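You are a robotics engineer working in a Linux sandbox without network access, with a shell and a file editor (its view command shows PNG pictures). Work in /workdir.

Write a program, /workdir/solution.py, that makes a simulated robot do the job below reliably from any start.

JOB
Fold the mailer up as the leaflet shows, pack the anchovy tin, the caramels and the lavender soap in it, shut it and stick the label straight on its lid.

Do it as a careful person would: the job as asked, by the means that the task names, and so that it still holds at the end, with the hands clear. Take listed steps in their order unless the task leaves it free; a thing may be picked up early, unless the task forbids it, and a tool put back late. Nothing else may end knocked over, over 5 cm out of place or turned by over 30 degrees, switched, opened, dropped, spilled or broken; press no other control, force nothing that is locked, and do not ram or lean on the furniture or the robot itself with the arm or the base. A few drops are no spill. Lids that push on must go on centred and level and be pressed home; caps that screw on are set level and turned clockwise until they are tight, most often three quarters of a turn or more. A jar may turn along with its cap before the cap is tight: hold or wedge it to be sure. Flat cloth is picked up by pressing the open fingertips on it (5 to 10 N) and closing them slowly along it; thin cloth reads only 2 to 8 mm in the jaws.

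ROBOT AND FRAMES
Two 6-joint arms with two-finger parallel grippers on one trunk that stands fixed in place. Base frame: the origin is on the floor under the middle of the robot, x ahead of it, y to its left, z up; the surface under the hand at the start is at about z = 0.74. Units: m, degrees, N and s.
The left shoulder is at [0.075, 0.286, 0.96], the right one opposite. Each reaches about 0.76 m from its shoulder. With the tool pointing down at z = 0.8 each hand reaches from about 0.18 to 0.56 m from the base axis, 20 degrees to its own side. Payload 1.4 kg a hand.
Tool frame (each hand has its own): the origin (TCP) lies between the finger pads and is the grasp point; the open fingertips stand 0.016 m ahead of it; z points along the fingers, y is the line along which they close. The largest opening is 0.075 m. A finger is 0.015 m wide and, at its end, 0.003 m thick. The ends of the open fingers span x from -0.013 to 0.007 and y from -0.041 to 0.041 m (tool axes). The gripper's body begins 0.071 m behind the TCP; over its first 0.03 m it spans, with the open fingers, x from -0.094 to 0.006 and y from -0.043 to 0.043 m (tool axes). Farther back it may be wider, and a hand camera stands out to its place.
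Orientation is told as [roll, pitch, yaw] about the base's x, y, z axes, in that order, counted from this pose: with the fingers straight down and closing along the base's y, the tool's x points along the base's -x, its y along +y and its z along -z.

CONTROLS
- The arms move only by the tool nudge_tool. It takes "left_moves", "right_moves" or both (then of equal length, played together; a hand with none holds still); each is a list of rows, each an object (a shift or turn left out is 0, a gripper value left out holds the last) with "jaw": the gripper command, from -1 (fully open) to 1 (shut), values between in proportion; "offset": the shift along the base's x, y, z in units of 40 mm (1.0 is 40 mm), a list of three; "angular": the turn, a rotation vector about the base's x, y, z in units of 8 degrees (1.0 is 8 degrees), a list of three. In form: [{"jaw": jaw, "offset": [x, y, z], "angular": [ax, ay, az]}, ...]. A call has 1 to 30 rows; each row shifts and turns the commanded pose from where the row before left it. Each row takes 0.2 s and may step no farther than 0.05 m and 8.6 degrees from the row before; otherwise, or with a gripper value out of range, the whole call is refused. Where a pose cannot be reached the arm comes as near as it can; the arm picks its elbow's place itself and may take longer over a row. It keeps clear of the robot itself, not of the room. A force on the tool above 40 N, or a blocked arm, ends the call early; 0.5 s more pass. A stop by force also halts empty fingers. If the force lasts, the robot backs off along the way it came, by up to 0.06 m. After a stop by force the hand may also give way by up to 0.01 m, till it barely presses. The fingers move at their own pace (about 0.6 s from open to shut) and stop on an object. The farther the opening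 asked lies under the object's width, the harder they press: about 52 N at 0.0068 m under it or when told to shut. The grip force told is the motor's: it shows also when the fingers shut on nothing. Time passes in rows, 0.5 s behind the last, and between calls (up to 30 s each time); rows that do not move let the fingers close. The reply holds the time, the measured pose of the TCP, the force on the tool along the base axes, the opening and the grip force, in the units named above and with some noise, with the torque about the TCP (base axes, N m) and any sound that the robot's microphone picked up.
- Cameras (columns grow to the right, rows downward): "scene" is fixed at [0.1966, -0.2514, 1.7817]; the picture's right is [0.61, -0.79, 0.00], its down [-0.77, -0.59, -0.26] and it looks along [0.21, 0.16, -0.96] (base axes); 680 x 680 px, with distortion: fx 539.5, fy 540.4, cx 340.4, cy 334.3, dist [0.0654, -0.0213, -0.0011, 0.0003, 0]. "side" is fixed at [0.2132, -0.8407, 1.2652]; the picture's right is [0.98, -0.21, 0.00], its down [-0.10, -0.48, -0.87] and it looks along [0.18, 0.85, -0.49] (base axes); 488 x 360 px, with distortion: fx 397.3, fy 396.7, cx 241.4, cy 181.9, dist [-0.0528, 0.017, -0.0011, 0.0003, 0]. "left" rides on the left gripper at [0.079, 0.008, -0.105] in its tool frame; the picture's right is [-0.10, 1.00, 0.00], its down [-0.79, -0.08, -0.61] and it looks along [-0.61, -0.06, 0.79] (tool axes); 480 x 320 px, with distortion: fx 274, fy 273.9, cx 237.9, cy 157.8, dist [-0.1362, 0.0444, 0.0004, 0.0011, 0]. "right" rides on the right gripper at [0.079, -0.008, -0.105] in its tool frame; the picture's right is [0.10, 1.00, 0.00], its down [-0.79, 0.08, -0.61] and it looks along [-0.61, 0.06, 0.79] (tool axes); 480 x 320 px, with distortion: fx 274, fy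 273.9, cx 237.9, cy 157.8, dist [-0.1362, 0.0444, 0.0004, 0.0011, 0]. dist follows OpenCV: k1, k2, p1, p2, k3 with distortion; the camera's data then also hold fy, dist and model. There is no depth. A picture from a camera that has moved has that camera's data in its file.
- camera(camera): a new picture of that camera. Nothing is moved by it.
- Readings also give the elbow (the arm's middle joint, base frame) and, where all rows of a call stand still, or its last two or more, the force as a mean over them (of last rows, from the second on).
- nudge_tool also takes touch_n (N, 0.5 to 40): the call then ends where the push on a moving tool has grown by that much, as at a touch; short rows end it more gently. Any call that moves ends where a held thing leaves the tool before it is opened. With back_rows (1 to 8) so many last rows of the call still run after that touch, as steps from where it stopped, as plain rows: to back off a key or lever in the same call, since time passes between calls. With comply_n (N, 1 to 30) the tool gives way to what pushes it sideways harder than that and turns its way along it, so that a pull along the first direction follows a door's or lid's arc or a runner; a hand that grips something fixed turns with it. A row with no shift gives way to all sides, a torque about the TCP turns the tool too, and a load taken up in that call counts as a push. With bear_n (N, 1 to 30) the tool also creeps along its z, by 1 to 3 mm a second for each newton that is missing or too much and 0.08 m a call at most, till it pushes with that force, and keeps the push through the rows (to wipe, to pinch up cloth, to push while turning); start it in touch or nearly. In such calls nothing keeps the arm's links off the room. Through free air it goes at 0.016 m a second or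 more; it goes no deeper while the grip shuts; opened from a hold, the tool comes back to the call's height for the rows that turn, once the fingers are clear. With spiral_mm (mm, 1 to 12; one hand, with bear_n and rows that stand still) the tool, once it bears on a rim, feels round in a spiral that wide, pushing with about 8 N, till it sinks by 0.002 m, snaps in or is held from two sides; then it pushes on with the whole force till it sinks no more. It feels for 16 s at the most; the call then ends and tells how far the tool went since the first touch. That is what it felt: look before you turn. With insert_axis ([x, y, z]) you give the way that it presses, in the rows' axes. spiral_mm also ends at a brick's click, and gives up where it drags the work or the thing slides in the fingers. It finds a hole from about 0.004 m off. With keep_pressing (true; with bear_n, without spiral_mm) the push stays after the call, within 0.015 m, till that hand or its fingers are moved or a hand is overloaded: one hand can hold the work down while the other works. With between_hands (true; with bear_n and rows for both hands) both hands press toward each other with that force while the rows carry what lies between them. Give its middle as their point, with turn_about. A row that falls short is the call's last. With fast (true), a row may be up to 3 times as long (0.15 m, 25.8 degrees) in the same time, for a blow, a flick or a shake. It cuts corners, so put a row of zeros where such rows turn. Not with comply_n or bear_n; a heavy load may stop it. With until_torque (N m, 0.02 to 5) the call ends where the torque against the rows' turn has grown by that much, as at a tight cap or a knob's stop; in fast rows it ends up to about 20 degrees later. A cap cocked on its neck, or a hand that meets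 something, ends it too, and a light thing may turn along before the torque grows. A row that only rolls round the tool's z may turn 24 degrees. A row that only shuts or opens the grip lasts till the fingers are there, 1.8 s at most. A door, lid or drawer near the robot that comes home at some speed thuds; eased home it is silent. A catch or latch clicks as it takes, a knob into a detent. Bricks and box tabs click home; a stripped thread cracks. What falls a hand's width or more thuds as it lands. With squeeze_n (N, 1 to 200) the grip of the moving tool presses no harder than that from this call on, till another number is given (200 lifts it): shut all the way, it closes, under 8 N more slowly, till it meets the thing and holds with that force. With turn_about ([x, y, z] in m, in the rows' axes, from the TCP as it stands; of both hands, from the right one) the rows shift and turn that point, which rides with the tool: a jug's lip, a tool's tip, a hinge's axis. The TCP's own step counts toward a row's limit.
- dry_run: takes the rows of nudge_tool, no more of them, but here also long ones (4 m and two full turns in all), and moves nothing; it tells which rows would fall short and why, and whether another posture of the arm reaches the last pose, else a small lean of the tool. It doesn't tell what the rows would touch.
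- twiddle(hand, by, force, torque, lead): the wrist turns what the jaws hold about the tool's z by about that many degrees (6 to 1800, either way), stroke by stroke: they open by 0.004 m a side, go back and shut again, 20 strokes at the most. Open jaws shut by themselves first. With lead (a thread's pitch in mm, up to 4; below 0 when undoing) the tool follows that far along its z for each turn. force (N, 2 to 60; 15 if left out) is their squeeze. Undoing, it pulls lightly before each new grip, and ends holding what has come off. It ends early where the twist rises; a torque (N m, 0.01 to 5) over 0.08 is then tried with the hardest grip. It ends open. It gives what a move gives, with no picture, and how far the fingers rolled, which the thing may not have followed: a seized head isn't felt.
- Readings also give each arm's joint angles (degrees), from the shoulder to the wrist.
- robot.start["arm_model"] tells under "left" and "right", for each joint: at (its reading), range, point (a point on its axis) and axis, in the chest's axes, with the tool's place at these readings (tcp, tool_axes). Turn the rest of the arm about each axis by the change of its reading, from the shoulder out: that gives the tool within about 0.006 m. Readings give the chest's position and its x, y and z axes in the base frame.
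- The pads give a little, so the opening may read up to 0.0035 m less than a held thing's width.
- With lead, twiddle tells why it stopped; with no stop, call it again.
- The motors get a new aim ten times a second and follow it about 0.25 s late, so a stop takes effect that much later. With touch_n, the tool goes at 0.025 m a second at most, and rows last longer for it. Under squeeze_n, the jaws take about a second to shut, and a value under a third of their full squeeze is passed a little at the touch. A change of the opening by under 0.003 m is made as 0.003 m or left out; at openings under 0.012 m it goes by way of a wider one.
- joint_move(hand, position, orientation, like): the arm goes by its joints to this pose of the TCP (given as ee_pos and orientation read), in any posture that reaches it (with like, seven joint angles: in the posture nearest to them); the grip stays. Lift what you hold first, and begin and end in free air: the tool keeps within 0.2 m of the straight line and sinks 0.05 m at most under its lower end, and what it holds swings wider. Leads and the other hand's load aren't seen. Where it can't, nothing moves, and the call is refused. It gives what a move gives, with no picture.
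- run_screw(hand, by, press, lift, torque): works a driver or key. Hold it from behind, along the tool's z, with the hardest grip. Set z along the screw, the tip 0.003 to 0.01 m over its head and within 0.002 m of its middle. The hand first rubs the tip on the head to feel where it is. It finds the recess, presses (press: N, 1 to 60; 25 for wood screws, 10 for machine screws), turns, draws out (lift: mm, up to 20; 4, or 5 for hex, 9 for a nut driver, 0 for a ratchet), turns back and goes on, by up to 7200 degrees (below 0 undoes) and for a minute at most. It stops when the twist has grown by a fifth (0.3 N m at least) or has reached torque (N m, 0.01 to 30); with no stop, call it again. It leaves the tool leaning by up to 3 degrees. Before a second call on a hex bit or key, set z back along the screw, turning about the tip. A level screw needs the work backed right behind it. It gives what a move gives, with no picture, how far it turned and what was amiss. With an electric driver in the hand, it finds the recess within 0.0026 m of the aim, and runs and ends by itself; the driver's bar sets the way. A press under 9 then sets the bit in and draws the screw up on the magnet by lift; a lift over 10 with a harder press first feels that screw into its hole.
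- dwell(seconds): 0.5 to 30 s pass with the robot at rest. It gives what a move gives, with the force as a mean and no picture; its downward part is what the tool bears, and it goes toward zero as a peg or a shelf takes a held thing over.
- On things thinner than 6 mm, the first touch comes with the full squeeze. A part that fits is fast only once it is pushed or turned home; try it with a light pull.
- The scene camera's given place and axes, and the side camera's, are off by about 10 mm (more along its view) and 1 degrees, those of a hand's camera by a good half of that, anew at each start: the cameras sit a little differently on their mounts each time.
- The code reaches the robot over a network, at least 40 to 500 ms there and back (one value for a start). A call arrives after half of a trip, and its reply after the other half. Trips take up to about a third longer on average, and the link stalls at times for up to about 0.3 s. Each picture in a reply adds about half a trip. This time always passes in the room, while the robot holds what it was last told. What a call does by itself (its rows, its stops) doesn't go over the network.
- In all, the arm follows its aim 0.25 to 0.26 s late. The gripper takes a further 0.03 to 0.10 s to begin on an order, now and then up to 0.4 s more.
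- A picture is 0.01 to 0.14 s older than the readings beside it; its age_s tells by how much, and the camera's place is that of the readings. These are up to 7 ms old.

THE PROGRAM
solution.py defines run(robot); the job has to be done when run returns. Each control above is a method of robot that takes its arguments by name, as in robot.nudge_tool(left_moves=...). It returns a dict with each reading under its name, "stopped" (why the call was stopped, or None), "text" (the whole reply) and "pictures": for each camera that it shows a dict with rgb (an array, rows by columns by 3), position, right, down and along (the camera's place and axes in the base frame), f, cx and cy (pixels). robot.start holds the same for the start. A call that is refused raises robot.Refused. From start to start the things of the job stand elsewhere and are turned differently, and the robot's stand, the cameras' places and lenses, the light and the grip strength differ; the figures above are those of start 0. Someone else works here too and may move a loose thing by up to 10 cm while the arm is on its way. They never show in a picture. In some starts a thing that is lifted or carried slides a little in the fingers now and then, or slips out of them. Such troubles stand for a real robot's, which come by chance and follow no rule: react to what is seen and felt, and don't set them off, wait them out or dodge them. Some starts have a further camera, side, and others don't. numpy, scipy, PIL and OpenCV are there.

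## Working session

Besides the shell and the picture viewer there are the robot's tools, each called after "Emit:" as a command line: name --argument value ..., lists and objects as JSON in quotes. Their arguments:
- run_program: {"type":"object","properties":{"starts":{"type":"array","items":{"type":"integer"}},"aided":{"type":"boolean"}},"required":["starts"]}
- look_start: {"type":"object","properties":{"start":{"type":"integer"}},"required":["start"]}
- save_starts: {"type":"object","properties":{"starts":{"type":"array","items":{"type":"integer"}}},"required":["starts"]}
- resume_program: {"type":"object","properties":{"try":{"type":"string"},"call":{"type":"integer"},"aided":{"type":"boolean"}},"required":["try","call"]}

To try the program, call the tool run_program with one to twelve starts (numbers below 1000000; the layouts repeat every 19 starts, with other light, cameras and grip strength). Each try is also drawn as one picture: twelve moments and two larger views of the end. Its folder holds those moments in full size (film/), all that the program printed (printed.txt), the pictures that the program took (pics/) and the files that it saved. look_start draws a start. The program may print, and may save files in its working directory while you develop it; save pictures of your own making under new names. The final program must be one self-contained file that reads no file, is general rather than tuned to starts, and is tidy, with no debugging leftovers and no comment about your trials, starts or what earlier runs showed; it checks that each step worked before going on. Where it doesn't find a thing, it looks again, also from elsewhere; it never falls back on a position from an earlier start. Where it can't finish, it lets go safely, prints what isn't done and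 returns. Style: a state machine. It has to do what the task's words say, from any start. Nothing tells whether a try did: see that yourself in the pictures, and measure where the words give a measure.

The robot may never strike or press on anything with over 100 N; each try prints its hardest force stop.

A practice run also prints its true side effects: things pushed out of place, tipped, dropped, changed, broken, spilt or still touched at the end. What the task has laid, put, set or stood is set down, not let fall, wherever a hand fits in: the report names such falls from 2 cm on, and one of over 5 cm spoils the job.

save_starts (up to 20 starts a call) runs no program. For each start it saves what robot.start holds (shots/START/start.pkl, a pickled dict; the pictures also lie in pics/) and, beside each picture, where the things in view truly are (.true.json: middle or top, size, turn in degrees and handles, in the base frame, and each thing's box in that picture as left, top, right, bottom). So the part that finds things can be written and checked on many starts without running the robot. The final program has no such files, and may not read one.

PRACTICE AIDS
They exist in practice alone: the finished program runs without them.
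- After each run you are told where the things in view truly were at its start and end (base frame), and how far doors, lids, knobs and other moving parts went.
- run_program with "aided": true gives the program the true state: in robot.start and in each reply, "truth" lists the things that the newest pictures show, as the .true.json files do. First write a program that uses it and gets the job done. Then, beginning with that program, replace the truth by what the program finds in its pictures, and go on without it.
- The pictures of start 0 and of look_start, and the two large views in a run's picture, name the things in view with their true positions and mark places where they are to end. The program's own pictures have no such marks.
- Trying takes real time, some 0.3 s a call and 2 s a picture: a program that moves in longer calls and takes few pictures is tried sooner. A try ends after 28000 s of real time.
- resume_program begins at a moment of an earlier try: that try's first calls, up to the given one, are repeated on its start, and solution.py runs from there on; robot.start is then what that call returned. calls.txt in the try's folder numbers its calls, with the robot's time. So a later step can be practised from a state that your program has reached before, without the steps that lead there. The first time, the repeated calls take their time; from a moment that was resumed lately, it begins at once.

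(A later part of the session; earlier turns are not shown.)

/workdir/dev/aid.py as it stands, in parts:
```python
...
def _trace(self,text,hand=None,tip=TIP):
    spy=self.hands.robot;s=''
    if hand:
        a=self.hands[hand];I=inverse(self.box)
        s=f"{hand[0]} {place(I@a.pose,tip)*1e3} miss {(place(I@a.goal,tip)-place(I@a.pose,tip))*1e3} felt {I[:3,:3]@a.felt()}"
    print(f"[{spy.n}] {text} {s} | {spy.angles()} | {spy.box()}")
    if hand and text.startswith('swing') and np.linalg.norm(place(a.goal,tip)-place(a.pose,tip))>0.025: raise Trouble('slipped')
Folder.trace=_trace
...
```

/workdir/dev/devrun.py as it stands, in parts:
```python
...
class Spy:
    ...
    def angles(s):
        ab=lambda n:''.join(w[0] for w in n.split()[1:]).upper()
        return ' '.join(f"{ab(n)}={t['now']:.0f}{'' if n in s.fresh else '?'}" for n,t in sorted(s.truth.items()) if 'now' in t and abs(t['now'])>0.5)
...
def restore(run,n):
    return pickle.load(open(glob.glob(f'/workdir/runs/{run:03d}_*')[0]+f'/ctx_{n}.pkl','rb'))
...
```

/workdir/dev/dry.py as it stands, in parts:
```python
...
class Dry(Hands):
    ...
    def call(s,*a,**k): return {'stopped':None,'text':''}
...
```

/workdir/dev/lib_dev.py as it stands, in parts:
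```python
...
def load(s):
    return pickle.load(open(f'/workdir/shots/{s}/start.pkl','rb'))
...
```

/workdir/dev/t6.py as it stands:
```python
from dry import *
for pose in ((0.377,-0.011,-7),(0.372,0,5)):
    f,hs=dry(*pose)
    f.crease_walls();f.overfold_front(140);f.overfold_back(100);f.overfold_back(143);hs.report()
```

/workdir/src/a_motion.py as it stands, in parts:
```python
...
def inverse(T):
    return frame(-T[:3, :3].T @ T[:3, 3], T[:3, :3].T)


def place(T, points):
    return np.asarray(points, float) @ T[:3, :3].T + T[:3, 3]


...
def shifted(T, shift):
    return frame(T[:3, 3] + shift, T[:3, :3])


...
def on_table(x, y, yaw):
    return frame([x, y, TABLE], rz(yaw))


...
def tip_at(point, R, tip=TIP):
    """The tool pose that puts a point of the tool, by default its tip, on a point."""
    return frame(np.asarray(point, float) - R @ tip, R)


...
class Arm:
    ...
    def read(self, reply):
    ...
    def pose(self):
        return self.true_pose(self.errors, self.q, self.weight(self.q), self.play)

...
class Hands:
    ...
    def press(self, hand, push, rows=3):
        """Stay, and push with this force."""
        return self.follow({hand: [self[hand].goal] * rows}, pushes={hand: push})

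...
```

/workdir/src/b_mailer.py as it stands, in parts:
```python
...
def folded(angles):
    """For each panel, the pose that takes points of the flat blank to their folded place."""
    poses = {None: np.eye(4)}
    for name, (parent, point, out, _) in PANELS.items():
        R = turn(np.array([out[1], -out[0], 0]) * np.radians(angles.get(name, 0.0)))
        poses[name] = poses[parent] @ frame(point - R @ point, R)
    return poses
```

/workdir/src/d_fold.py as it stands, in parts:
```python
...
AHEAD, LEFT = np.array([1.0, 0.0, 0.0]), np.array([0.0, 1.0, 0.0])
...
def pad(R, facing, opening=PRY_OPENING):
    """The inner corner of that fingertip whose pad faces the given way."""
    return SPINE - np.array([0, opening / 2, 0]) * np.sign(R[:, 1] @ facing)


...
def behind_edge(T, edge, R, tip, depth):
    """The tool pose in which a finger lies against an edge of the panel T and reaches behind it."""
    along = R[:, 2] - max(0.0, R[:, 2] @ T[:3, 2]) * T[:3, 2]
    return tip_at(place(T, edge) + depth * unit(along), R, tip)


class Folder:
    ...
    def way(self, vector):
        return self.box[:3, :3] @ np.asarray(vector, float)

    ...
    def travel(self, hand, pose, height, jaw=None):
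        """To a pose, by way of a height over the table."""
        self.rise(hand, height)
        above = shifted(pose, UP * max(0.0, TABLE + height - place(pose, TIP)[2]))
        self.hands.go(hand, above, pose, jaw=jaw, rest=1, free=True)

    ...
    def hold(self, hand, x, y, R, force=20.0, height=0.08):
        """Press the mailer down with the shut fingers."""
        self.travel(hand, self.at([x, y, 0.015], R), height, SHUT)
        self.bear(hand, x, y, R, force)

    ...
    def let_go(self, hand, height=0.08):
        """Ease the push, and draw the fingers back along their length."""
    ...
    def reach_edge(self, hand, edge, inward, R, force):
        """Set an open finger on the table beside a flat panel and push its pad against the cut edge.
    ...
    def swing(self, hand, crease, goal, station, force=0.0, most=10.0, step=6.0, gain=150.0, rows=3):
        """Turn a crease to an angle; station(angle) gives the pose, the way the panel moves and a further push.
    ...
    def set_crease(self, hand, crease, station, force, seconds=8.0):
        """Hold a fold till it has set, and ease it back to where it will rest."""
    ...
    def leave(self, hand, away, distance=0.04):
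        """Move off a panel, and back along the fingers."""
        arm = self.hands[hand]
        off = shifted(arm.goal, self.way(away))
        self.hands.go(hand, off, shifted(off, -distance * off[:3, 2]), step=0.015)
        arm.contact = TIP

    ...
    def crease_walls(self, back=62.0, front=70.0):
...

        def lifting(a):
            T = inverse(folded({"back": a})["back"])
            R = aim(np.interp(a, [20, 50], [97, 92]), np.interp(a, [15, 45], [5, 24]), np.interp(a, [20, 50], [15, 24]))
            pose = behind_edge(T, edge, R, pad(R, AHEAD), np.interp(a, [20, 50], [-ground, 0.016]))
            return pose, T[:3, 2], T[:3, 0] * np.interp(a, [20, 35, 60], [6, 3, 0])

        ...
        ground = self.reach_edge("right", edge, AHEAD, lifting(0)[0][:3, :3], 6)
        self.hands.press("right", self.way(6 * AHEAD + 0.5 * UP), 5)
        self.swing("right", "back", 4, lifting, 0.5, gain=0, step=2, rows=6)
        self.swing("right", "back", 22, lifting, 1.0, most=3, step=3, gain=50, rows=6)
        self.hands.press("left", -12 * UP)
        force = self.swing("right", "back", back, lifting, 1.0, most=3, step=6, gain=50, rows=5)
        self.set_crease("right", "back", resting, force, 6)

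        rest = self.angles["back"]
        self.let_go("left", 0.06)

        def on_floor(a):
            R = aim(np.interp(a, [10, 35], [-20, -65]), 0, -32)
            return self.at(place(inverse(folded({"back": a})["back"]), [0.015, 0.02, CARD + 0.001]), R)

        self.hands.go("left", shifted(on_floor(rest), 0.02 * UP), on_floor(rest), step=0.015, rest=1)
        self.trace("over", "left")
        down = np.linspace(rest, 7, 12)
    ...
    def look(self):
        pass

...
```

```bash
cd /workdir; head -20 runs/031_start5/printed.txt | cut -c1-170
```

```text
[29] see  |  | 377 -11 741 y-7 t0
[37] see  |  | 377 -11 742 y-7 t0
[39] down r [-132.3  -36.6    0.2] miss [ 2.5  0.6 -0.2] felt [ 0.4 -0.  -2.3] |  | 377 -11 742 y-7 t0
[42] edge r [-117.6  -35.5    0.5] miss [-3.2 -0.5 -0.3] felt [ 5.6  0.2 -1.8] |  | 377 -11 742 y-7 t0
[44] swing 1 force 0.5 r [-117.5  -34.6    1.4] miss [-3.3 -1.4  3. ] felt [ 5.4 -0.3  2.6] |  | 377 -11 742 y-7 t0
[45] swing 3 force 0.5 r [-117.3  -35.     6.7] miss [-3.4 -1.1  1.9] felt [ 5.4 -0.3  2. ] | BW=2 | 377 -11 743 y-7 t2
[46] swing 4 force 0.5 r [-117.2  -35.    10.2] miss [-3.3 -1.   2.5] felt [ 5.3 -0.5  2.6] | BW=3 | 377 -11 744 y-7 t3
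[47] swing 7 force 1.0 r [-116.5  -35.    19.4] miss [-3.3 -1.   1.3] felt [ 5.4 -0.5  2.3] | BW=5 FW=2 LOW=1 ROW=1 | 378 -11 747 y-7 t5
[48] swing 9 force 1.0 r [-115.3  -35.1   27.5] miss [-3.4 -0.9  1.2] felt [ 5.3 -0.6  2.3] | BW=7 FW=3 LOW=1 ROW=1 | 378 -11 749 y-7 t7
[49] swing 12 force 1.1 r [-114.   -35.1   34.6] miss [-3.3 -1.   2.1] felt [ 5.4 -0.3  1.8] | BW=9 FW=4 LOW=1 ROW=1 | 378 -11 751 y-7 t9
[50] swing 14 force 1.1 r [-112.5  -35.4   41.7] miss [-3.1 -0.6  2.8] felt [ 5.4 -0.5  2.4] | BW=11 FW=4 LOW=1 ROW=1 | 379 -11 753 y-7 t11
[51] swing 17 force 1.2 r [-109.5  -36.2   49.6] miss [-4.   0.2  2.8] felt [ 5.3 -0.3  1.5] | BW=14 FW=5 LOW=1 ROW=1 | 379 -11 755 y-7 t14
[52] swing 19 force 1.3 r [-107.2  -36.4   56.9] miss [-3.8  0.3  3.2] felt [ 5.3 -0.3  1.7] | BW=16 FW=6 LOW=1 ROW=1 | 380 -11 758 y-7 t16
[53] swing 22 force 1.4 r [-104.8  -36.8   64.6] miss [-3.3  1.   1.9] felt [5.2 0.2 0.2] | BW=18 FW=6 LOW=1 ROW=1 | 381 -11 760 y-7 t18
[55] swing 28 force 1.0 r [-78.9 -24.3  86.8] miss [-21.1 -10.5  -6.8] felt [ 1.2 -0.4 -2.9] | BW=1 | 377 -11 743 y-7 t1
[56] swing 33 force 0.2 r [-74.2 -29.6  96.2] miss [-15.7  -4.2  -3.3] felt [ 0.2 -0.1 -0.8] | BW=1 | 377 -11 743 y-7 t1
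[57] swing 39 force 0.0 r [-69.  -29.7 106.6] miss [-8.9 -2.8 -1.7] felt [ 0.3 -0.2 -0.6] | BW=1 | 377 -11 743 y-7 t1
[58] swing 45 force 0.0 r [-58.2 -29.1 117.2] miss [-6.  -2.  -1.1] felt [ 0.2 -0.2  0. ] | BW=1 | 377 -11 743 y-7 t1
[59] swing 51 force 0.0 r [-46.8 -30.3 124.1] miss [-3.1  0.6  2. ] felt [-0.8 -0.8  1.3] | BW=1 | 377 -11 743 y-7 t1
[60] swing 56 force 0.0 r [-33.5 -27.7 136.7] miss [-2.1 -1.9  0.2] felt [-0.7 -0.8  0.7] | BW=1 | 377 -11 743 y-7 t1
```

```bash
cd /workdir/dev; cat > t11.py <<'E'
from aid import *
import sys
run=sys.argv[1]
L=pickle.load(open(glob.glob(f'/workdir/runs/{run}_*')[0]+'/log.pkl','rb'))
o=restore(17,24);hs=o[0].hands if isinstance(o,tuple) else o;a=hs['right']
for e in L:
    if int(sys.argv[2])<=e['n']<=int(sys.argv[3]):
        r=e['r'];t={x['name']:x for x in r.get('truth',[])};a.read(r)
        bw,fw=t['mailer back wall']['now'],t['mailer front wall']['now']
        B=on_table(0.377,-0.011,-7);T=inverse(folded({'back':bw})['back'])@folded({'front':fw})['front']
        tip=SPINE-np.array([0,.0375,0])*np.sign(a.pose[0,1])
        print(e['n'],r['clock'],bw,fw,t['mailer']['tilt'],t['mailer']['centre'],place(inverse(B@T)@a.pose,tip)*1e3,r['right_ft_force'])
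E
python3 t11.py 031 42 55
```

```text
42 68.1 -0.0 -0.0 0 [0.377, -0.011, 0.742] [-116.2  -36.5    0.5] [-8.2, -2.1, 2.7]
43 69.8 -0.0 -0.0 0 [0.377, -0.011, 0.742] [-116.1  -36.3    0.6] [-9.2, -2.5, 1.8]
44 71.8 0.2 -0.0 0 [0.377, -0.011, 0.742] [-116.   -35.6    0.9] [-6.3, 2.6, -4.2]
45 73.8 1.8 0.0 2 [0.377, -0.011, 0.743] [-115.9  -35.9    1.3] [-5.9, 2.0, -4.6]
46 75.7 2.7 0.5 3 [0.377, -0.011, 0.744] [-115.9  -36.     1.6] [-7.1, 1.1, -4.5]
47 77.7 5.2 1.7 5 [0.378, -0.011, 0.747] [-116.  -36.    2.] [-6.1, 0.5, -5.1]
48 79.6 7.4 2.7 7 [0.378, -0.011, 0.749] [-115.9  -36.1    2.5] [-6.9, -0.1, -4.4]
49 81.5 9.3 3.5 9 [0.378, -0.011, 0.751] [-115.9  -36.     3.1] [-6.7, 0.5, -4.1]
50 83.5 11.4 4.4 11 [0.379, -0.011, 0.753] [-116.   -36.4    3.1] [-7.3, 1.8, -4.1]
51 85.4 13.5 5.2 14 [0.379, -0.011, 0.755] [-116.6  -36.4    3.7] [-2.5, 1.0, -3.8]
52 87.4 15.6 5.8 16 [0.38, -0.011, 0.758] [-116.8  -36.5    4.3] [-1.8, 0.4, -3.4]
53 89.3 18.1 6.0 18 [0.381, -0.011, 0.76] [-117.   -36.6    4.6] [-0.2, 3.5, -2.0]
54 90.7 18.2 6.0 18 [0.381, -0.011, 0.76] [-117.1  -36.7    4.5] [0.3, 4.7, -1.3]
55 92.4 1.3 0.1 1 [0.377, -0.011, 0.743] [-80.4 -24.6  83.7] [2.9, 5.5, 0.1]
```

```bash
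cd /workdir; python3 - <<'E'
s=open('src/d_fold.py').read()
a=s.index("        def lifting(a):");b=s.index('        rest = self.angles["back"]\n        self.let_go("left", 0.06)')
s=s[:a]+'''        def prying(a):
            T, R = inverse(folded({"back": a})["back"]), aim(97, 5, 15)
            return tip_at(place(T, edge) + ground * UP, R, pad(R, AHEAD)), T[:3, 2], 8 * T[:3, 0]

        def resting(a):
            T, R = inverse(folded({"back": a})["back"]), aim(92, 24, 24)
            return behind_edge(T, edge, R, pad(R, AHEAD), 0.018), T[:3, 2], T[:3, 0] * np.interp(a, [20, 50], [2.5, 0])

        self.travel("right", self.box @ shifted(prying(0)[0], [-0.012, 0, 0.03]), 0.06, OPEN)
        self.hold("left", 0.092, 0.02, aim(-72, -5, -40), 20)
        self.look()
        self.lifted = True
        ground = self.reach_edge("right", edge, AHEAD, prying(0)[0][:3, :3], 8)
        self.hands.press("right", self.way(8 * AHEAD + 0.5 * UP), 3)
        self.swing("right", "back", 4, prying, 0.5, gain=0, step=4, rows=4)
        self.swing("right", "back", 34, prying, 1.5, most=3, step=6, gain=50, rows=4)
        self.hands.call("dwell", seconds=3)
        self.swing("right", "back", 10, prying, 0.0, gain=0, step=12, rows=5)
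        self.leave("right", [-0.012, 0, 0], 0.0)
        self.look()
        self.hands.go("right", self.box @ shifted(resting(8)[0], [-0.02, 0, 0]), step=0.01, rest=1, free=True)
        self.hands["right"].contact = pad(resting(8)[0][:3, :3], AHEAD)
        self.hands.go("right", self.box @ resting(8)[0], step=0.004, push=self.way(resting(8)[2]))
        self.angles["back"] = 8.0
        self.hands.press("left", -14 * UP)
        force = self.swing("right", "back", back, resting, 1.0, most=3, step=8, gain=50, rows=4)
        self.set_crease("right", "back", resting, force, 6)

'''+s[b:]
open('src/d_fold.py','w').write(s)
s=open('dev/aid.py').read()
s=s.replace(">0.025: raise",">0.018: raise")
open('dev/aid.py','w').write(s)
E
cd dev; python3 t6.py | head -12
```

```text
box 0.377 -0.011 -7
  crease_walls:158 | r robot 15 rail
  crease_walls:160 | r robot 19 rail | r card 7 finger/front
  crease_walls:176 | l card -15 cam/left front ear | r card -6 finger/front
  overfold_front:206/swing | hands 23 rail/finger
  overfold_front:207/set_crease | hands 23 rail/finger
  overfold_back:225/travel | l room 3 j3
  overfold_back:226 | l room 8 j4
  overfold_back:229/swing | l card 2 finger/left wing | r card -1 j5/tuck
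  overfold_back:230/set_crease | l card 2 finger/left wing
box 0.372 0 5
  crease_walls:158 | r robot 15 rail
```

Emit:
resume_program --try "runs/017_start5" --call 24 --aided true

```text
start 5: the program ran to its end; ended at 296 s after 148 calls; force stops 0; side effects: none; picture: runs/032_start5/film.png
truly, at the start (base frame, m): mailer middle [0.387, -0.059, 0.741], turned -102.0 degrees; anchovy tin middle [0.393, 0.273, 0.749], turned -74.0 degrees; mailer inside top [0.391, -0.06, 0.743], turned -102.0 degrees; caramels middle [0.613, 0.199, 0.749], turned 107.0 degrees; lavender soap middle [0.326, -0.37, 0.749], turned 77.0 degrees; label middle [0.448, -0.416, 0.815], turned -95.0 degrees; mailer left front ear middle [0.326, 0.078, 0.741], turned to -0.0 degrees (shut 90.0, open 0.0); mailer front wall middle [0.299, -0.04, 0.741], turned to 0.0 degrees (shut 90.0, open 0.0); mailer left outer wall middle [0.415, 0.068, 0.741], turned to -0.0 degrees (shut 90.0, open 0.0); mailer right front ear middle [0.274, -0.159, 0.741], turned to -0.0 degrees (shut 90.0, open 0.0); mailer left wall top middle [0.422, 0.102, 0.741], turned to 0.0 degrees (shut 90.0, open 0.0); mailer right outer wall middle [0.359, -0.186, 0.741], turned to -0.0 degrees (shut 90.0, open 0.0); mailer right wall top middle [0.352, -0.22, 0.741], turned to 0.0 degrees (shut 90.0, open 0.0); mailer left inner wall middle [0.429, 0.135, 0.741], turned to 0.0 degrees (shut 90.0, open 0.0); mailer right inner wall middle [0.345, -0.254, 0.741], turned to 0.0 degrees (shut 90.0, open 0.0); mailer right back ear middle [0.448, -0.197, 0.741], turned to 0.0 degrees (shut 90.0, open 0.0)
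truly, at the end (base frame, m): mailer middle [0.381, -0.012, 0.742], turned -96.0 degrees; anchovy tin middle [0.393, 0.273, 0.749], turned -74.0 degrees; mailer inside top [0.385, -0.012, 0.743], turned -96.0 degrees; caramels middle [0.61, 0.179, 0.749], turned 107.0 degrees; lavender soap middle [0.326, -0.37, 0.749], turned 77.0 degrees; label middle [0.448, -0.416, 0.815], turned -95.0 degrees; mailer left lid wing middle [0.474, 0.089, 0.86], turned to 1.5 degrees (shut 90.0, open 0.0); mailer right inner wall middle [0.36, -0.21, 0.742], turned to -0.0 degrees (shut 90.0, open 0.0); mailer right wall top middle [0.363, -0.176, 0.742], turned to 0.5 degrees (shut 90.0, open 0.0); mailer right front ear middle [0.303, -0.125, 0.771], turned to -1.3 degrees (shut 90.0, open 0.0); mailer left back ear middle [0.459, 0.102, 0.771], turned to -1.3 degrees (shut 90.0, open 0.0); mailer right outer wall middle [0.367, -0.141, 0.742], turned to -0.0 degrees (shut 90.0, open 0.0); mailer right back ear middle [0.433, -0.139, 0.771], turned to -1.3 degrees (shut 90.0, open 0.0); mailer right lid wing middle [0.451, -0.13, 0.86], turned to 0.0 degrees (shut 90.0, open 0.0); mailer left inner wall middle [0.402, 0.186, 0.742], turned to -0.0 degrees (shut 90.0, open 0.0); mailer left wall top middle [0.398, 0.152, 0.742], turned to -0.0 degrees (shut 90.0, open 0.0)
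truly, parts that move: mailer left front ear turns from 90 (shut) to 0 (open) degrees: -0 at the start, -1.9 to -0 on the way, -1.3 at the end; mailer front wall turns from 90 (shut) to 0 (open) degrees: 0 at the start, 0 to 135.3 on the way, 79.9 at the end; mailer left outer wall turns from 90 (shut) to 0 (open) degrees: -0 at the start, -0 to 2.6 on the way, 0 at the end; mailer right front ear turns from 90 (shut) to 0 (open) degrees: -0 at the start, -1.9 to -0 on the way, -1.3 at the end; mailer left wall top turns from 90 (shut) to 0 (open) degrees: 0 at the start, 0 to 0 on the way, -0 at the end; mailer right outer wall turns from 90 (shut) to 0 (open) degrees: -0 at the start, -0 to 2.5 on the way, -0 at the end; mailer right wall top turns from 90 (shut) to 0 (open) degrees: 0 at the start, 0 to 0.5 on the way, 0.5 at the end; mailer left inner wall turns from 90 (shut) to 0 (open) degrees: 0 at the start, 0 to 0 on the way, -0 at the end
 0.2] | BW=49 FW=80? LFE=-1? LLW=1 L=1 RFE=-1 | 381 -12 741 y-6 t0
[152] swing 56 force 0.5 l [130.1 117.   88.4] miss [-1.2  1.8 -0.5] felt [-1.8  1.   0.4] | BW=53 FW=80? LFE=-1? LLW=2 L=1 RFE=-1 | 381 -12 742 y-6 t1
[153] swing 64 force 0.5 l [116.1 118.3  94.2] miss [-1.4  0.7  1.4] felt [-0.6  0.2  0.1] | BW=53? FW=80? LFE=-1? LLW=3 L=1 RFE=-1 | 381 -12 742 y-6 t0
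[154] swing 71 force 0.7 l [100.7 119.3  99.9] miss [-1.   0.2  1.2] felt [-0.4 -0.1 -0.1] | BW=53? FW=80? LFE=-1? LLW=5 L=1 RFE=-1 | 381 -12 742 y-6 t0
[155] swing 78 force 0.7 l [ 85.  120.1 104.1] miss [-0.3 -0.1  0.6] felt [-0.1 -0.3 -0.2] | BW=53? FW=80? LFE=-1? LLW=6 L=1 RFE=-1 | 381 -12 742 y-6 t0
[156] swing 86 force 0.8 l [ 70.5 120.4 106.3] miss [-1.2  0.1 -0. ] felt [-1.1  0.1  0. ] | BW=53? FW=80? LFE=-1? LLW=8 L=2 RFE=-1 | 381 -12 742 y-6 t0
[157] swing 93 force 0.8 l [ 57.3 121.2 105.7] miss [-2.8 -0.1  0.4] felt [-1.6  0.3  0.2] | BW=53? FW=80? LFE=-1? LLW=8 L=2? RFE=-1 | 381 -12 742 y-6 t0
[158] swing 101 force 1.0 l [ 44.3 121.6 104.5] miss [-3.1 -0.2 -0.4] felt [-1.5  0.1 -0.1] | BW=53? FW=80? LFE=-1? LLW=8 L=2? RFE=-1 | 381 -12 742 y-6 t0
[159] swing 108 force 1.2 l [ 31.7 121.8 101.8] miss [-3.5 -0.1 -1.1] felt [-1.1 -0.1 -0.5] | BW=53? FW=80? LFE=-1? LLW=8 L=2? RFE=-1 | 381 -12 742 y-6 t0
[160] swing 115 force 1.4 l [ 17.7 121.8  97. ] miss [-2.1 -0.3 -0.8] felt [-1.3 -0.1 -0.6] | BW=53? FW=80? LFE=-1? LLW=8 L=2? RFE=-1 | 381 -12 742 y-6 t0
[161] swing 123 force 1.5 l [  5.3 122.1  90.6] miss [-2.  -1.2 -0.2] felt [-1.  -0.4 -0.5] | BW=53? FW=80? LFE=-1? LLW=8 L=2? RFE=-1 | 381 -12 742 y-6 t0
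[162] swing 130 force 1.6 l [ -6.7 122.1  82. ] miss [-1.5 -2.   1.2] felt [-1.  -0.6 -0.7] | BW=53? FW=80? LFE=-1 LLW=8 L=2? RFE=-1 | 381 -12 742 y-6 t0
[163] swing 138 force 1.7 l [-16.6 122.1  72.9] miss [-2.4 -2.8  1.7] felt [-0.9 -1.1 -1. ] | BW=53? FW=80? LFE=-1 LLW=8 L=2? RFE=-1 | 381 -12 742 y-6 t0
[164] swing 145 force 1.7 l [-22.9 121.1  66.2] miss [-6.2 -2.8 -1.4] felt [-1.4 -0.9 -1.1] | BW=53? FW=80? LBE=-1 LFE=-1 LLW=13 L=2? RBE=-1 RFE=-1 | 381 -12 742 y-6 t0
[165] held l [-24.1 121.2  65.2] miss [-5.  -2.9 -0.4] felt [-1.4 -0.7 -0.7] | BW=53? FW=80? LBE=-2 LFE=-1 LLW=13 L=2? RBE=-2 RFE=-1 | 381 -12 742 y-6 t0
[166] eased l [ 73.9 119.5 100.6] miss [1.7 0.8 5.3] felt [-0.9  1.   1.2] | BW=53? FW=80? LBE=-1 LFE=-1? LLW=2 L=2 RBE=-1 RFE=-1 | 381 -12 742 y-6 t0
[172] see  | BW=53? FW=80? LBE=-1 LFE=-1? LLW=2 L=2? RBE=-1 RFE=-1 | 381 -12 742 y-6 t0
--- snapshot at call 172
```

```bash
cd /workdir; cut -c1-175 runs/032_start5/printed.txt | head -82 | sed -e 's/  */ /g'
```

```text
[29] see | | 377 -11 741 y-7 t0
[37] see | | 377 -11 742 y-7 t0
[39] down r [-131.6 -37.5 0.2] miss [ 1.8 1.5 -0.2] felt [ 0.2 0.1 -2.4] | | 377 -11 742 y-7 t0
[42] edge r [-117.2 -35. 0.8] miss [-3.6 -1. -0.6] felt [ 7.3 -0.1 -1. ] | | 377 -11 742 y-7 t0
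[44] swing 2 force 0.5 r [-116.8 -34.9 3.5] miss [-4. -1.1 3. ] felt [ 7.3 -0.2 2.5] | BW=1 | 377 -11 742 y-7 t1
[45] swing 4 force 0.5 r [-116.6 -34.8 9.3] miss [-3.9 -1.2 3.5] felt [ 7.2 -0.4 3. ] | BW=2 | 377 -11 744 y-7 t2
[46] swing 9 force 1.5 r [-115. -34.9 24.8] miss [-3.8 -1.1 3.6] felt [ 7.2 -0.7 4. ] | BW=6 FW=2 LOW=1 ROW=1 | 378 -11 748 y-7 t7
[47] swing 14 force 1.6 r [-112.3 -34.9 39.6] miss [-3.5 -1.1 4.2] felt [ 7.1 -1. 4.6] | BW=10 FW=4 LOW=2 ROW=2 | 379 -11 752 y-7 t11
[48] swing 19 force 1.8 r [-107.9 -35.2 55.4] miss [-3.6 -0.8 3.4] felt [ 7.3 -0.5 2.4] | BW=15 FW=7 LOW=2 ROW=2 | 380 -11 757 y-7 t15
[49] swing 24 force 1.9 r [-102.4 -35.5 69.9] miss [-3.4 -0.5 3.6] felt [ 7.2 -0.4 1.7] | BW=20 FW=7 LOW=2 ROW=2 | 381 -12 762 y-7 t20
[50] swing 29 force 2.0 r [-96.1 -35.8 84.1] miss [-2.8 -0.2 3.5] felt [ 7.1 -0.4 1. ] | BW=24 FW=7 LOW=2 ROW=2 | 383 -12 766 y-7 t25
[51] swing 34 force 2.1 r [-87.8 -36. 98.8] miss [-3.1 0. 2.2] felt [ 7. -0.1 -0.8] | BW=30 FW=7 LOW=2 ROW=2 | 386 -12 771 y-7 t30
[53] swing 26 force 0.0 r [-98.4 -37.6 77.9] miss [-4.8 1.6 1.3] felt [ 6.3 0.3 -2.7] | BW=23 FW=5 LOW=2 ROW=2 | 383 -12 765 y-7 t23
[54] swing 18 force 0.0 r [-107. -37.6 55. ] miss [-5.5 1.6 0.9] felt [ 6.7 0.4 -2.1] | BW=16 FW=3 LOW=3 ROW=2 | 380 -12 758 y-7 t16
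[55] swing 10 force 0.0 r [-112.4 -37.6 31.8] miss [-6. 1.6 -0.3] felt [ 6.9 0.6 -1.9] | BW=9 FW=1 LOW=2 ROW=2 | 379 -12 751 y-7 t9
[58] see | BW=8 LOW=2 ROW=2 | 379 -12 750 y-7 t8
[62] swing 16 force 1.0 r [-107.9 -23.8 34.3] miss [ 0.5 -5.1 -0.4] felt [ 2.6 -1. 0.4] | BW=15 LOW=2 ROW=2 | 380 -12 757 y-7 t15
[63] swing 23 force 1.0 r [-100.2 -23.8 57.8] miss [ 0.7 -5.1 -1.2] felt [ 2.4 -1. -0.1] | BW=22 FW=2 LOW=2 ROW=2 | 383 -12 764 y-7 t22
[64] swing 31 force 0.9 r [-91.2 -24.2 76.7] miss [ 2.7 -4.7 1.5] felt [ 2.1 -0.9 -0.1] | BW=28 FW=4 LOW=2 ROW=2 | 385 -13 770 y-7 t29
[65] swing 39 force 1.1 r [-78.7 -24.4 96.3] miss [ 3.9 -4.5 1.9] felt [ 1.7 -1.1 0.7] | BW=35 FW=4 LOW=2 ROW=2 | 389 -13 776 y-6 t35
[66] swing 47 force 1.3 r [-63.1 -24.1 113.9] miss [ 4.6 -4.8 2.2] felt [ 1.5 -1.2 1.1] | BW=43 FW=5 LOW=2 ROW=2? | 394 -14 782 y-6 t43
[67] swing 54 force 1.5 r [-38.4 -24.3 134.1] miss [-1.5 -4.6 -2.5] felt [ 0.8 -0.8 1. ] | BW=53 FW=5 LOW=2 ROW=2? | 402 -15 789 y-6 t53
[68] swing 62 force 1.4 r [-17.6 -23.8 146.5] miss [-1.9 -5.1 -2. ] felt [ 0.6 -1.1 1.3] | BW=61 FW=5 LOW=2 ROW=2? | 409 -16 794 y-6 t61
[69] held r [-17. -24. 146.9] miss [-2.5 -4.9 -2.3] felt [ 0.7 -0.9 1.1] | BW=61 FW=5 LOW=2 ROW=2? | 409 -16 794 y-6 t62
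[70] eased r [-90.4 -30.4 77.3] miss [2.2 1.5 1.5] felt [ 0.8 0.7 -1.5] | BW=30 FW=1 LOW=2 ROW=2 | 386 -13 771 y-6 t30
[74] over l [23. 19.1 29.7] miss [ 1.5 0.9 -0.9] felt [0.3 0.1 0. ] | BW=30 FW=1 LOW=1 ROW=1 | 387 -12 772 y-7 t31
[75] tipped r [-112.3 -27.7 3.8] miss [-0.6 -1.2 0.1] felt [-0.1 -0.1 0.3] | BW=28 FW=1 LOW=1 ROW=1 | 380 -12 748 y-7 t6
[76] pressed r [-111.4 -28.8 5.9] miss [-0.3 -1.3 2.9] felt [ 3.1 -0.5 1.7] | BW=28 FW=16 LOW=1 ROW=1 | 380 -12 741 y-6 t0
[77] swing 24 force 2.5 r [-110.1 -28.7 9.4] miss [-0. -1.4 3.4] felt [ 3.2 -0.7 1.4] | BW=28 FW=19 LOW=1 ROW=1 | 380 -12 741 y-6 t0
[78] swing 28 force 3.0 r [-108.6 -28.5 13.8] miss [ 0.3 -1.6 3. ] felt [ 3.5 -0.5 1.4] | BW=28 FW=23 LOW=1 ROW=1 | 380 -12 741 y-6 t0
[79] swing 32 force 3.4 r [-107.1 -28.5 17.2] miss [ 0.8 -1.6 3.3] felt [ 3. -1.3 3.6] | BW=28 FW=26 LOW=1 ROW=1 | 380 -12 741 y-6 t0
[80] swing 36 force 3.9 r [-105.3 -28.4 20.9] miss [ 1.4 -1.7 3.2] felt [ 3.6 -0.7 2. ] | BW=28 FW=30 LOW=1 ROW=1 | 380 -12 741 y-6 t0
[81] swing 40 force 4.4 r [-102.1 -28.1 26.3] miss [ 0.7 -2. 1.3] felt [ 4.2 -0.1 0.6] | BW=28 FW=35 LOW=1 ROW=1 | 380 -12 741 y-6 t0
[83] swing 48 force 2.5 r [-100.3 -28.4 29. ] miss [ 4.4 -1.6 4.5] felt [ 2.1 -1.5 3.5] | BW=28 FW=39 LOW=1 ROW=1 | 380 -12 741 y-6 t0
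[84] swing 55 force 3.1 r [-94.7 -28.2 35.6] miss [ 5. -1.8 3.2] felt [ 3. -0.9 2.3] | BW=28 FW=46 LOW=1 ROW=1 | 380 -12 741 y-6 t0
[85] swing 62 force 3.7 r [-88.4 -28.2 40.9] miss [ 5.3 -1.9 2.1] felt [ 4.2 -0.3 0.6] | BW=28 FW=54 LOW=1 ROW=1 | 381 -12 741 y-6 t0
[86] swing 70 force 4.3 r [-71.4 -27.6 48.9] miss [-5.4 -2.4 -2.9] felt [ 3.2 -0. 0.2] | BW=28 FW=73 LOW=1 ROW=1 | 381 -12 741 y-6 t0
[87] held r [-70.4 -27.6 49.1] miss [-6.4 -2.4 -3. ] felt [ 2.9 -0.1 1.1] | BW=28 FW=74 LOW=1 ROW=1 | 381 -12 741 y-6 t0
[88] eased r [-102.3 -28.6 24.5] miss [-1.4 -1.4 -0. ] felt [-0.4 -0.3 0.8] | BW=28 FW=41 LOW=1 ROW=1 | 381 -12 741 y-6 t0
[94] see | BW=28 FW=41 LOW=1 ROW=1 | 381 -12 742 y-6 t0
--- snapshot at call 94
[101] swing 51 force 1.0 r [-94.5 -36. 35.4] miss [ 1.1 -3.1 0.4] felt [ 1.2 -0.4 -0.3] | BW=28 FW=49 LOW=1 ROW=1 | 381 -12 741 y-6 t0
[102] swing 60 force 1.1 r [-88.7 -35.8 40.5] miss [ 3.9 -3.3 1.5] felt [ 1.5 -0.7 -0.1] | BW=28 FW=56 LOW=1 ROW=1 | 381 -12 741 y-6 t0
[103] swing 70 force 1.5 r [-78.8 -36.2 45.7] miss [ 2.4 -2.8 0.5] felt [ 1.2 -1.2 1.8] | BW=28 FW=67 LOW=1 ROW=1 | 381 -12 741 y-6 t0
[104] swing 80 force 1.8 r [-73. -36. 48.1] miss [ 4.6 -2.9 0.4] felt [ 2.3 -0.8 1.3] | BW=28 FW=74 LOW=1 ROW=1 | 381 -12 741 y-6 t0
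[105] swing 90 force 2.2 r [-65.9 -36.1 49.9] miss [ 5.8 -2.7 -0.3] felt [ 2.9 -0.9 0.9] | BW=28 FW=81 LOW=1 ROW=1 | 381 -12 741 y-6 t0
[106] swing 100 force 2.8 r [-53.6 -36.1 50.2] miss [ 1.8 -2.5 -1.1] felt [ 2.8 -0.8 0.4] | BW=28 FW=95 LOW=1 ROW=1 | 381 -12 741 y-6 t0
[107] swing 110 force 3.0 r [-43.2 -36.1 48.5] miss [-0.4 -2.3 -1.2] felt [ 2.6 -0.8 0.1] | BW=28 FW=108 LOW=1 ROW=1 | 381 -12 741 y-6 t0
[108] swing 120 force 3.0 r [-35.3 -36.2 45.1] miss [-0.5 -1.7 -1. ] felt [ 2.6 -0.2 -1.4] | BW=28 FW=118 LOW=1 ROW=1 | 381 -12 741 y-6 t0
[109] swing 130 force 3.0 r [-28. -36.3 40.4] miss [-0.6 -0.9 -0.6] felt [ 2.1 -0.3 -1.8] | BW=28 FW=129 | 381 -12 741 y-6 t0
[110] swing 140 force 3.0 r [-23.9 -36.3 36.7] miss [ 1.9 0. -2.4] felt [ 2.3 0.2 -2.4] | BW=28 FW=135 LFE=-1 RFE=-1 | 381 -12 741 y-6 t0
[111] held r [-23.7 -36.3 36.6] miss [ 1.8 0. -2.2] felt [ 2.4 0.4 -3.5] | BW=28 FW=135 LFE=-2 RFE=-2 | 381 -12 741 y-6 t0
[112] eased r [-69.8 -37.6 48.4] miss [ 0.8 -1.4 0.1] felt [ 0.6 0.4 -0.9] | BW=28 FW=80 LFE=-1 RFE=-1 | 381 -12 741 y-6 t0
[118] see | BW=28? FW=80 LFE=-1 RFE=-1 | 381 -12 742 y-6 t0
--- snapshot at call 118
[126] behind l [183.2 122.8 43.9] miss [ -7.3 -3.9 -12.8] felt [-0.6 -1.1 -1.1] | BW=28 FW=80 LFE=-1? RFE=-1 | 381 -12 741 y-6 t0
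[127] swing 36 force 0.5 l [160.6 117.8 54.8] miss [0.3 1.1 4.1] felt [-0.8 0.5 0.4] | BW=33 FW=80 LFE=-1? LLW=3 RFE=-1 | 381 -12 741 y-6 t0
[128] swing 44 force 0.7 l [149.4 118.1 67.2] miss [-0. 0.8 4.5] felt [-1.6 0.6 0.5] | BW=39 FW=80 LFE=-1? LLW=6 L=1 RFE=-1 | 381 -12 741 y-6 t0
[129] swing 52 force 0.9 l [134.7 118.4 79.4] miss [1.5 0.4 3.6] felt [-1.6 0.4 0.6] | BW=46 FW=80 LFE=-1? LLW=8 L=2 RFE=-1 | 381 -12 741 y-6 t0
[130] swing 60 force 0.9 l [121.4 118.4 88.1] miss [-0. 0.4 4.3] felt [-1.2 0.3 0.5] | BW=52 FW=80 LFE=-1? LLW=10 L=3 RFE=-1 | 381 -12 741 y-6 t0
[131] swing 68 force 1.1 l [105.8 118.3 95.4] miss [-0.2 1. 3.7] felt [-1.9 0.8 0.9] | BW=58 FW=80 LFE=-1? LLW=14 L=4 RFE=-1 | 381 -12 741 y-6 t0
[132] swing 76 force 1.2 l [ 87.1 118.7 101.2] miss [2.3 1.1 2.6] felt [-0.9 0.3 0.4] | BW=67 FW=80 LFE=-1? LLW=15 L=4 RFE=-1 | 381 -12 741 y-6 t0
[133] swing 84 force 1.1 l [ 72.3 119.5 104. ] miss [0.6 0.9 2.2] felt [-1.1 0.4 0.2] | BW=76 FW=80 LFE=-1? LLW=13 L=4? RFE=-1 | 381 -12 741 y-6 t0
[134] swing 92 force 1.0 l [ 56.1 119.5 104.8] miss [0.6 1.4 1.4] felt [-0.9 0.5 0.1] | BW=86 FW=80 LFE=-1? LLW=12 L=4? RFE=-1 | 381 -12 741 y-6 t0
[135] swing 100 force 1.0 l [ 40.7 119.9 103.2] miss [1.6 1.5 1.2] felt [-1. 0.9 0.5] | BW=94 FW=80 LFE=-1? LLW=12 L=4? RFE=-1 | 381 -12 741 y-6 t0
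[136] held l [ 40.8 120. 103.1] miss [1.5 1.4 1.3] felt [-1.2 1.1 0.9] | BW=95 FW=80 LFE=-1? LLW=11 L=4? RFE=-1 | 381 -12 741 y-6 t0
[137] eased l [124.9 118.4 77.1] miss [6.4 0.4 9.3] felt [ 1.5 -0.2 0.3] | BW=52 FW=80 LFE=-1? LLW=2 L=1 RFE=-1 | 381 -12 741 y-6 t0
[143] see | BW=49 FW=80 LFE=-1? LLW=1 L=1? RFE=-1 | 381 -12 741 y-6 t0
--- snapshot at call 143
[151] behind l [146.7 116.7 62.6] miss [6.4 2.2 5.4] felt [0.8 0.4 0.2] | BW=49 FW=80? LFE=-1? LLW=1 L=1 RFE=-1 | 381 -12 741 y-6 t0
[152] swing 56 force 0.5 l [130.1 117. 88.4] miss [-1.2 1.8 -0.5] felt [-1.8 1. 0.4] | BW=53 FW=80? LFE=-1? LLW=2 L=1 RFE=-1 | 381 -12 742 y-6 t1
[153] swing 64 force 0.5 l [116.1 118.3 94.2] miss [-1.4 0.7 1.4] felt [-0.6 0.2 0.1] | BW=53? FW=80? LFE=-1? LLW=3 L=1 RFE=-1 | 381 -12 742 y-6 t0
[154] swing 71 force 0.7 l [100.7 119.3 99.9] miss [-1. 0.2 1.2] felt [-0.4 -0.1 -0.1] | BW=53? FW=80? LFE=-1? LLW=5 L=1 RFE=-1 | 381 -12 742 y-6 t0
[155] swing 78 force 0.7 l [ 85. 120.1 104.1] miss [-0.3 -0.1 0.6] felt [-0.1 -0.3 -0.2] | BW=53? FW=80? LFE=-1? LLW=6 L=1 RFE=-1 | 381 -12 742 y-6 t0
[156] swing 86 force 0.8 l [ 70.5 120.4 106.3] miss [-1.2 0.1 -0. ] felt [-1.1 0.1 0. ] | BW=53? FW=80? LFE=-1? LLW=8 L=2 RFE=-1 | 381 -12 742 y-6 t0
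[157] swing 93 force 0.8 l [ 57.3 121.2 105.7] miss [-2.8 -0.1 0.4] felt [-1.6 0.3 0.2] | BW=53? FW=80? LFE=-1? LLW=8 L=2? RFE=-1 | 381 -12 742 y-6 t0
[158] swing 101 force 1.0 l [ 44.3 121.6 104.5] miss [-3.1 -0.2 -0.4] felt [-1.5 0.1 -0.1] | BW=53? FW=80? LFE=-1? LLW=8 L=2? RFE=-1 | 381 -12 742 y-6 t0
[159] swing 108 force 1.2 l [ 31.7 121.8 101.8] miss [-3.5 -0.1 -1.1] felt [-1.1 -0.1 -0.5] | BW=53? FW=80? LFE=-1? LLW=8 L=2? RFE=-1 | 381 -12 742 y-6 t0
[160] swing 115 force 1.4 l [ 17.7 121.8 97. ] miss [-2.1 -0.3 -0.8] felt [-1.3 -0.1 -0.6] | BW=53? FW=80? LFE=-1? LLW=8 L=2? RFE=-1 | 381 -12 742 y-6 t0
[161] swing 123 force 1.5 l [ 5.3 122.1 90.6] miss [-2. -1.2 -0.2] felt [-1. -0.4 -0.5] | BW=53? FW=80? LFE=-1? LLW=8 L=2? RFE=-1 | 381 -12 742 y-6 t0
[162] swing 130 force 1.6 l [ -6.7 122.1 82. ] miss [-1.5 -2. 1.2] felt [-1. -0.6 -0.7] | BW=53? FW=80? LFE=-1 LLW=8 L=2? RFE=-1 | 381 -12 742 y-6 t0
[163] swing 138 force 1.7 l [-16.6 122.1 72.9] miss [-2.4 -2.8 1.7] felt [-0.9 -1.1 -1. ] | BW=53? FW=80? LFE=-1 LLW=8 L=2? RFE=-1 | 381 -12 742 y-6 t0
```

View /workdir/runs/032_start5/film.png

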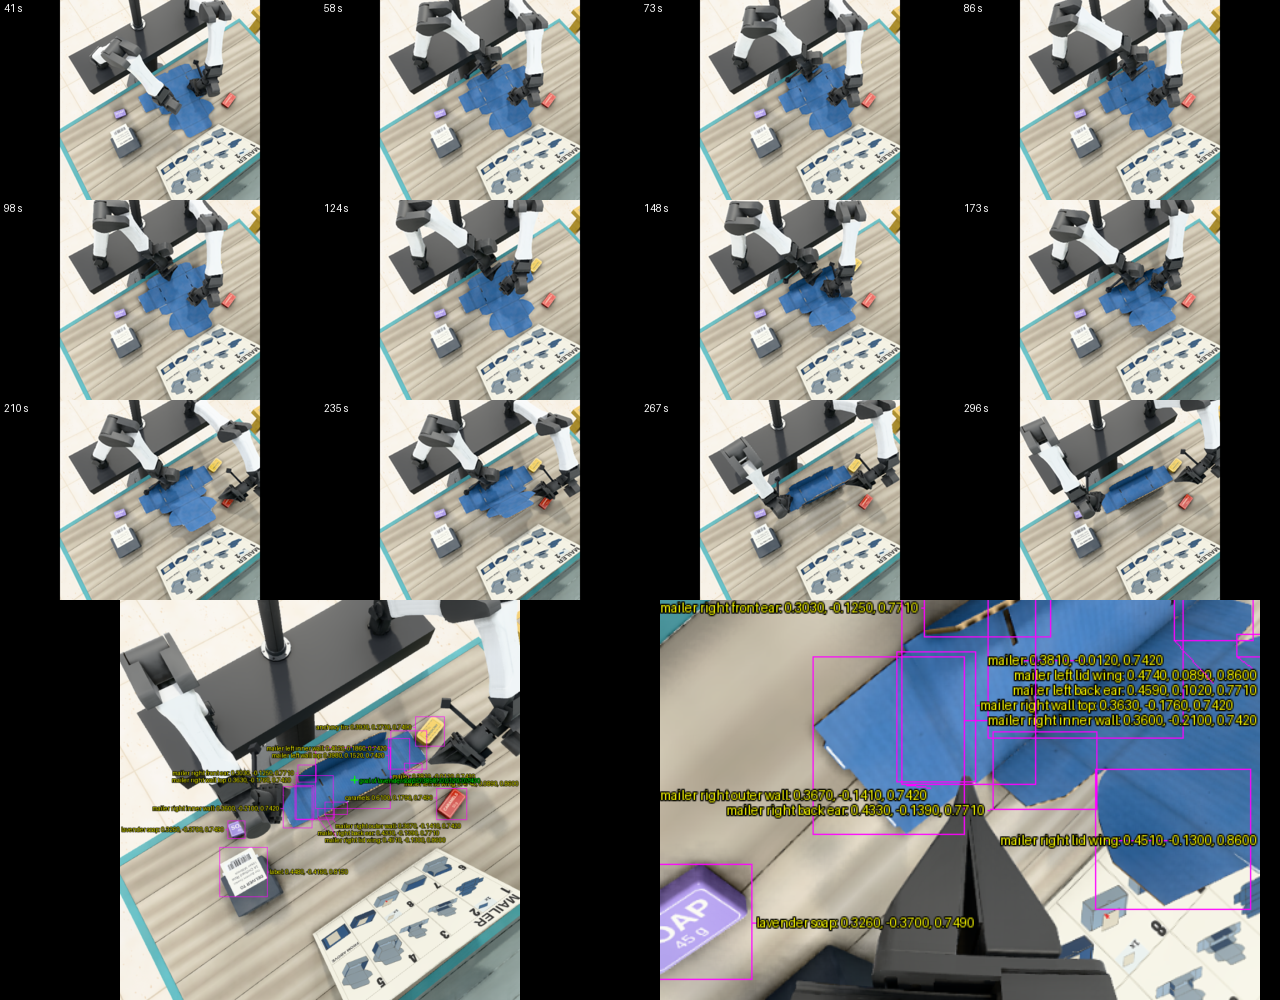

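```bash
cd /workdir; cat dev/opt.py; sed -n 118,240p src/d_fold.py
```

```text
from check import *
W=dict(room=1.5,robot=1.0,table=2.0,card=1.5,hands=1.0)
def worst(frames_):
    return min((v*W[n.split()[-1]],f'{n} {v:.0f} {w}@{k}') for k,f in enumerate(frames_) for n,(v,w) in f.items())
def search(title,fn,x0,steps,lo,hi,cap=40,cost=lambda x:0,n=160,seed=0):
    """fn(x) -> list of clear() results."""
    rng=np.random.default_rng(seed);x=np.array(x0,float);steps=np.array(steps,float)
    sc=lambda x:min(cap,worst(fn(x))[0])-cost(x);b=sc(x)
    for i in range(n):
        y=np.clip(x+steps*rng.integers(-2,3,len(x))*(rng.random(len(x))<0.4),lo,hi)
        if (y==x).all(): continue
        s=sc(y)
        if s>b: x,b=y,s
    report(f'{title} {x.tolist()} score {b:.0f}',fn(x));return x
        angles = np.linspace(fold, rest - 4, int((fold - rest) / 6) + 2)[1:]
        poses, normals, _ = zip(*[station(a) for a in angles])
        self.angles[crease] = rest
        self.hands.follow({hand: [self.box @ T for T in poses]}, pushes={hand: [
            self.way(n) * force * max(0.0, (a - rest) / (fold - rest) - 0.3) for a, n in zip(angles, normals)]})
        self.trace("eased", hand, self.hands[hand].contact)

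    def leave(self, hand, away, distance=0.04):
        """Move off a panel, and back along the fingers."""
        arm = self.hands[hand]
        off = shifted(arm.goal, self.way(away))
        self.hands.go(hand, off, shifted(off, -distance * off[:3, 2]), step=0.015)
        arm.contact = TIP

    # ------------------------------------------------------------ front and back

    def crease_walls(self, back=62.0, front=70.0):
        """Crease the back wall by lifting all that lies before it, and the front wall on the way down."""
        edge, ground = np.array([-0.1208, -0.036, 0.0]), 0.0

        def prying(a):
            T, R = inverse(folded({"back": a})["back"]), aim(97, 5, 15)
            return tip_at(place(T, edge) + ground * UP, R, pad(R, AHEAD)), T[:3, 2], 8 * T[:3, 0]

        def resting(a):
            T, R = inverse(folded({"back": a})["back"]), aim(92, 24, 24)
            return behind_edge(T, edge, R, pad(R, AHEAD), 0.018), T[:3, 2], T[:3, 0] * np.interp(a, [20, 50], [2.5, 0])

        self.travel("right", self.box @ shifted(prying(0)[0], [-0.012, 0, 0.03]), 0.06, OPEN)
        self.hold("left", 0.092, 0.02, aim(-72, -5, -40), 20)
        self.look()
        self.lifted = True
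        ground = self.reach_edge("right", edge, AHEAD, prying(0)[0][:3, :3], 8)
        self.hands.press("right", self.way(8 * AHEAD + 0.5 * UP), 3)
        self.swing("right", "back", 4, prying, 0.5, gain=0, step=4, rows=4)
        self.swing("right", "back", 34, prying, 1.5, most=3, step=6, gain=50, rows=4)
        self.hands.call("dwell", seconds=3)
        self.swing("right", "back", 10, prying, 0.0, gain=0, step=12, rows=5)
        self.leave("right", [-0.012, 0, 0], 0.0)
        self.look()
        self.hands.go("right", self.box @ shifted(resting(8)[0], [-0.02, 0, 0]), step=0.01, rest=1, free=True)
        self.hands["right"].contact = pad(resting(8)[0][:3, :3], AHEAD)
        self.hands.go("right", self.box @ resting(8)[0], step=0.004, push=self.way(resting(8)[2]))
        self.angles["back"] = 8.0
        self.hands.press("left", -14 * UP)
        force = self.swing("right", "back", back, resting, 1.0, most=3, step=8, gain=50, rows=4)
        self.set_crease("right", "back", resting, force, 6)

        rest = self.angles["back"]
        self.let_go("left", 0.06)

        def on_floor(a):
            R = aim(np.interp(a, [10, 35], [-20, -65]), 0, -32)
            return self.at(place(inverse(folded({"back": a})["back"]), [0.015, 0.02, CARD + 0.001]), R)

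        self.hands.go("left", shifted(on_floor(rest), 0.02 * UP), on_floor(rest), step=0.015, rest=1)
        self.trace("over", "left")
        down = np.linspace(rest, 7, 12)
        self.hands.follow({"left": [on_floor(a) for a in down], "right": [self.box @ resting(a - 1)[0] for a in down]})
        self.trace("tipped", "right", self.hands["right"].contact)
        self.lifted, self.angles["front"] = False, 20.0
        station = self.front_station(edge[1])
        pose, normal, push = station(20)
        self.hands.follow({"left": line(on_floor(7), on_floor(0), 0.0012), "right": [self.box @ pose] * 5},
                          pushes={"left": -22 * UP, "right": self.way(push + 2 * normal)})
        self.trace("pressed", "right", self.hands["right"].contact)
        self.swing("right", "front", 40, station, 2.5, most=8, step=5, gain=150)
        self.hands.press("left", -15 * UP)
        force = self.swing("right", "front", front, station, 2.5, most=5, step=8, gain=100)
        self.set_crease("right", "front", station, force, 5)
        self.leave("right", [-0.008, 0, 0], 0.03)
        self.let_go("left")

    def front_station(self, y, along=3.0):
        def station(a):
            T = folded({"front": a})["front"]
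            R = aim(92, np.interp(a, [60, 110, 150], [24, 5, 0]), 24)
            return (behind_edge(T, [-0.1208, y, 0], R, pad(R, AHEAD), 0.015), T[:3, 2],
                    T[:3, 0] * np.interp(a, [25, 55], [along, 0]))
        return station

    def overfold_front(self, fold):
        station = self.front_station(-0.045, 1.5)
        rest = self.angles["front"]
        self.hold("left", 0.015, 0.075, aim(-50, 0, -35), 18, 0.10)
        start = self.box @ shifted(station(rest)[0], [-0.012, 0, 0])
        self.travel("right", start, 0.09, jaws_at(PRY_OPENING))
        self.hands["right"].contact = pad(station(rest)[0][:3, :3], AHEAD)
        force = self.swing("right", "front", fold, station, 1.0, most=5, step=10, gain=100)
        self.set_crease("right", "front", station, force)
        self.leave("right", [-0.012, 0, 0])
        self.let_go("left")

    def overfold_back(self, fold):
        """Push the back wall over by the left wing of the lid."""
        def station(a):
            T = folded({"back": a})["back"]
            R = aim(40, np.interp(a, [35, 70], [10, 0]), np.interp(a, [60, 110], [-58, -45]))
            return behind_edge(T, [0.18, 0.14, 0], R, SPINE, 0.025), T[:3, 2], np.zeros(3)

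        rest = self.angles["back"]
        self.hands.go("left", tip_at([0.33, 0.25, TABLE + 0.1], aim(0, 10, -20)))
        if fold < 110:
            self.hold("right", -0.02, -0.04, aim(90, 10, 25), 15, 0.10)
        else:
            self.hold("right", -0.01, -0.15, aim(-30, 10, 30), 20, 0.10)
        start = station(rest - 7)[0]
        self.travel("left", self.box @ shifted(start, -0.05 * start[:3, 2]), 0.12, SHUT)
        self.hands.go("left", self.box @ start, step=0.015, rest=1, free=True)
        self.trace("behind", "left", SPINE)
        self.hands["left"].contact = SPINE
        force = self.swing("left", "back", fold, station, 0.5, most=3, step=8, gain=60)
        self.set_crease("left", "back", station, force)
        pose, normal, _ = station(self.angles["back"] - 6)
        self.hands.go("left", self.box @ tip_at(place(pose, TIP) + 0.05 * LEFT, aim(40, 10, -50)))
        self.hands["left"].contact = TIP
        self.let_go("right")

    lifted = False

    def look(self):
        pass
```

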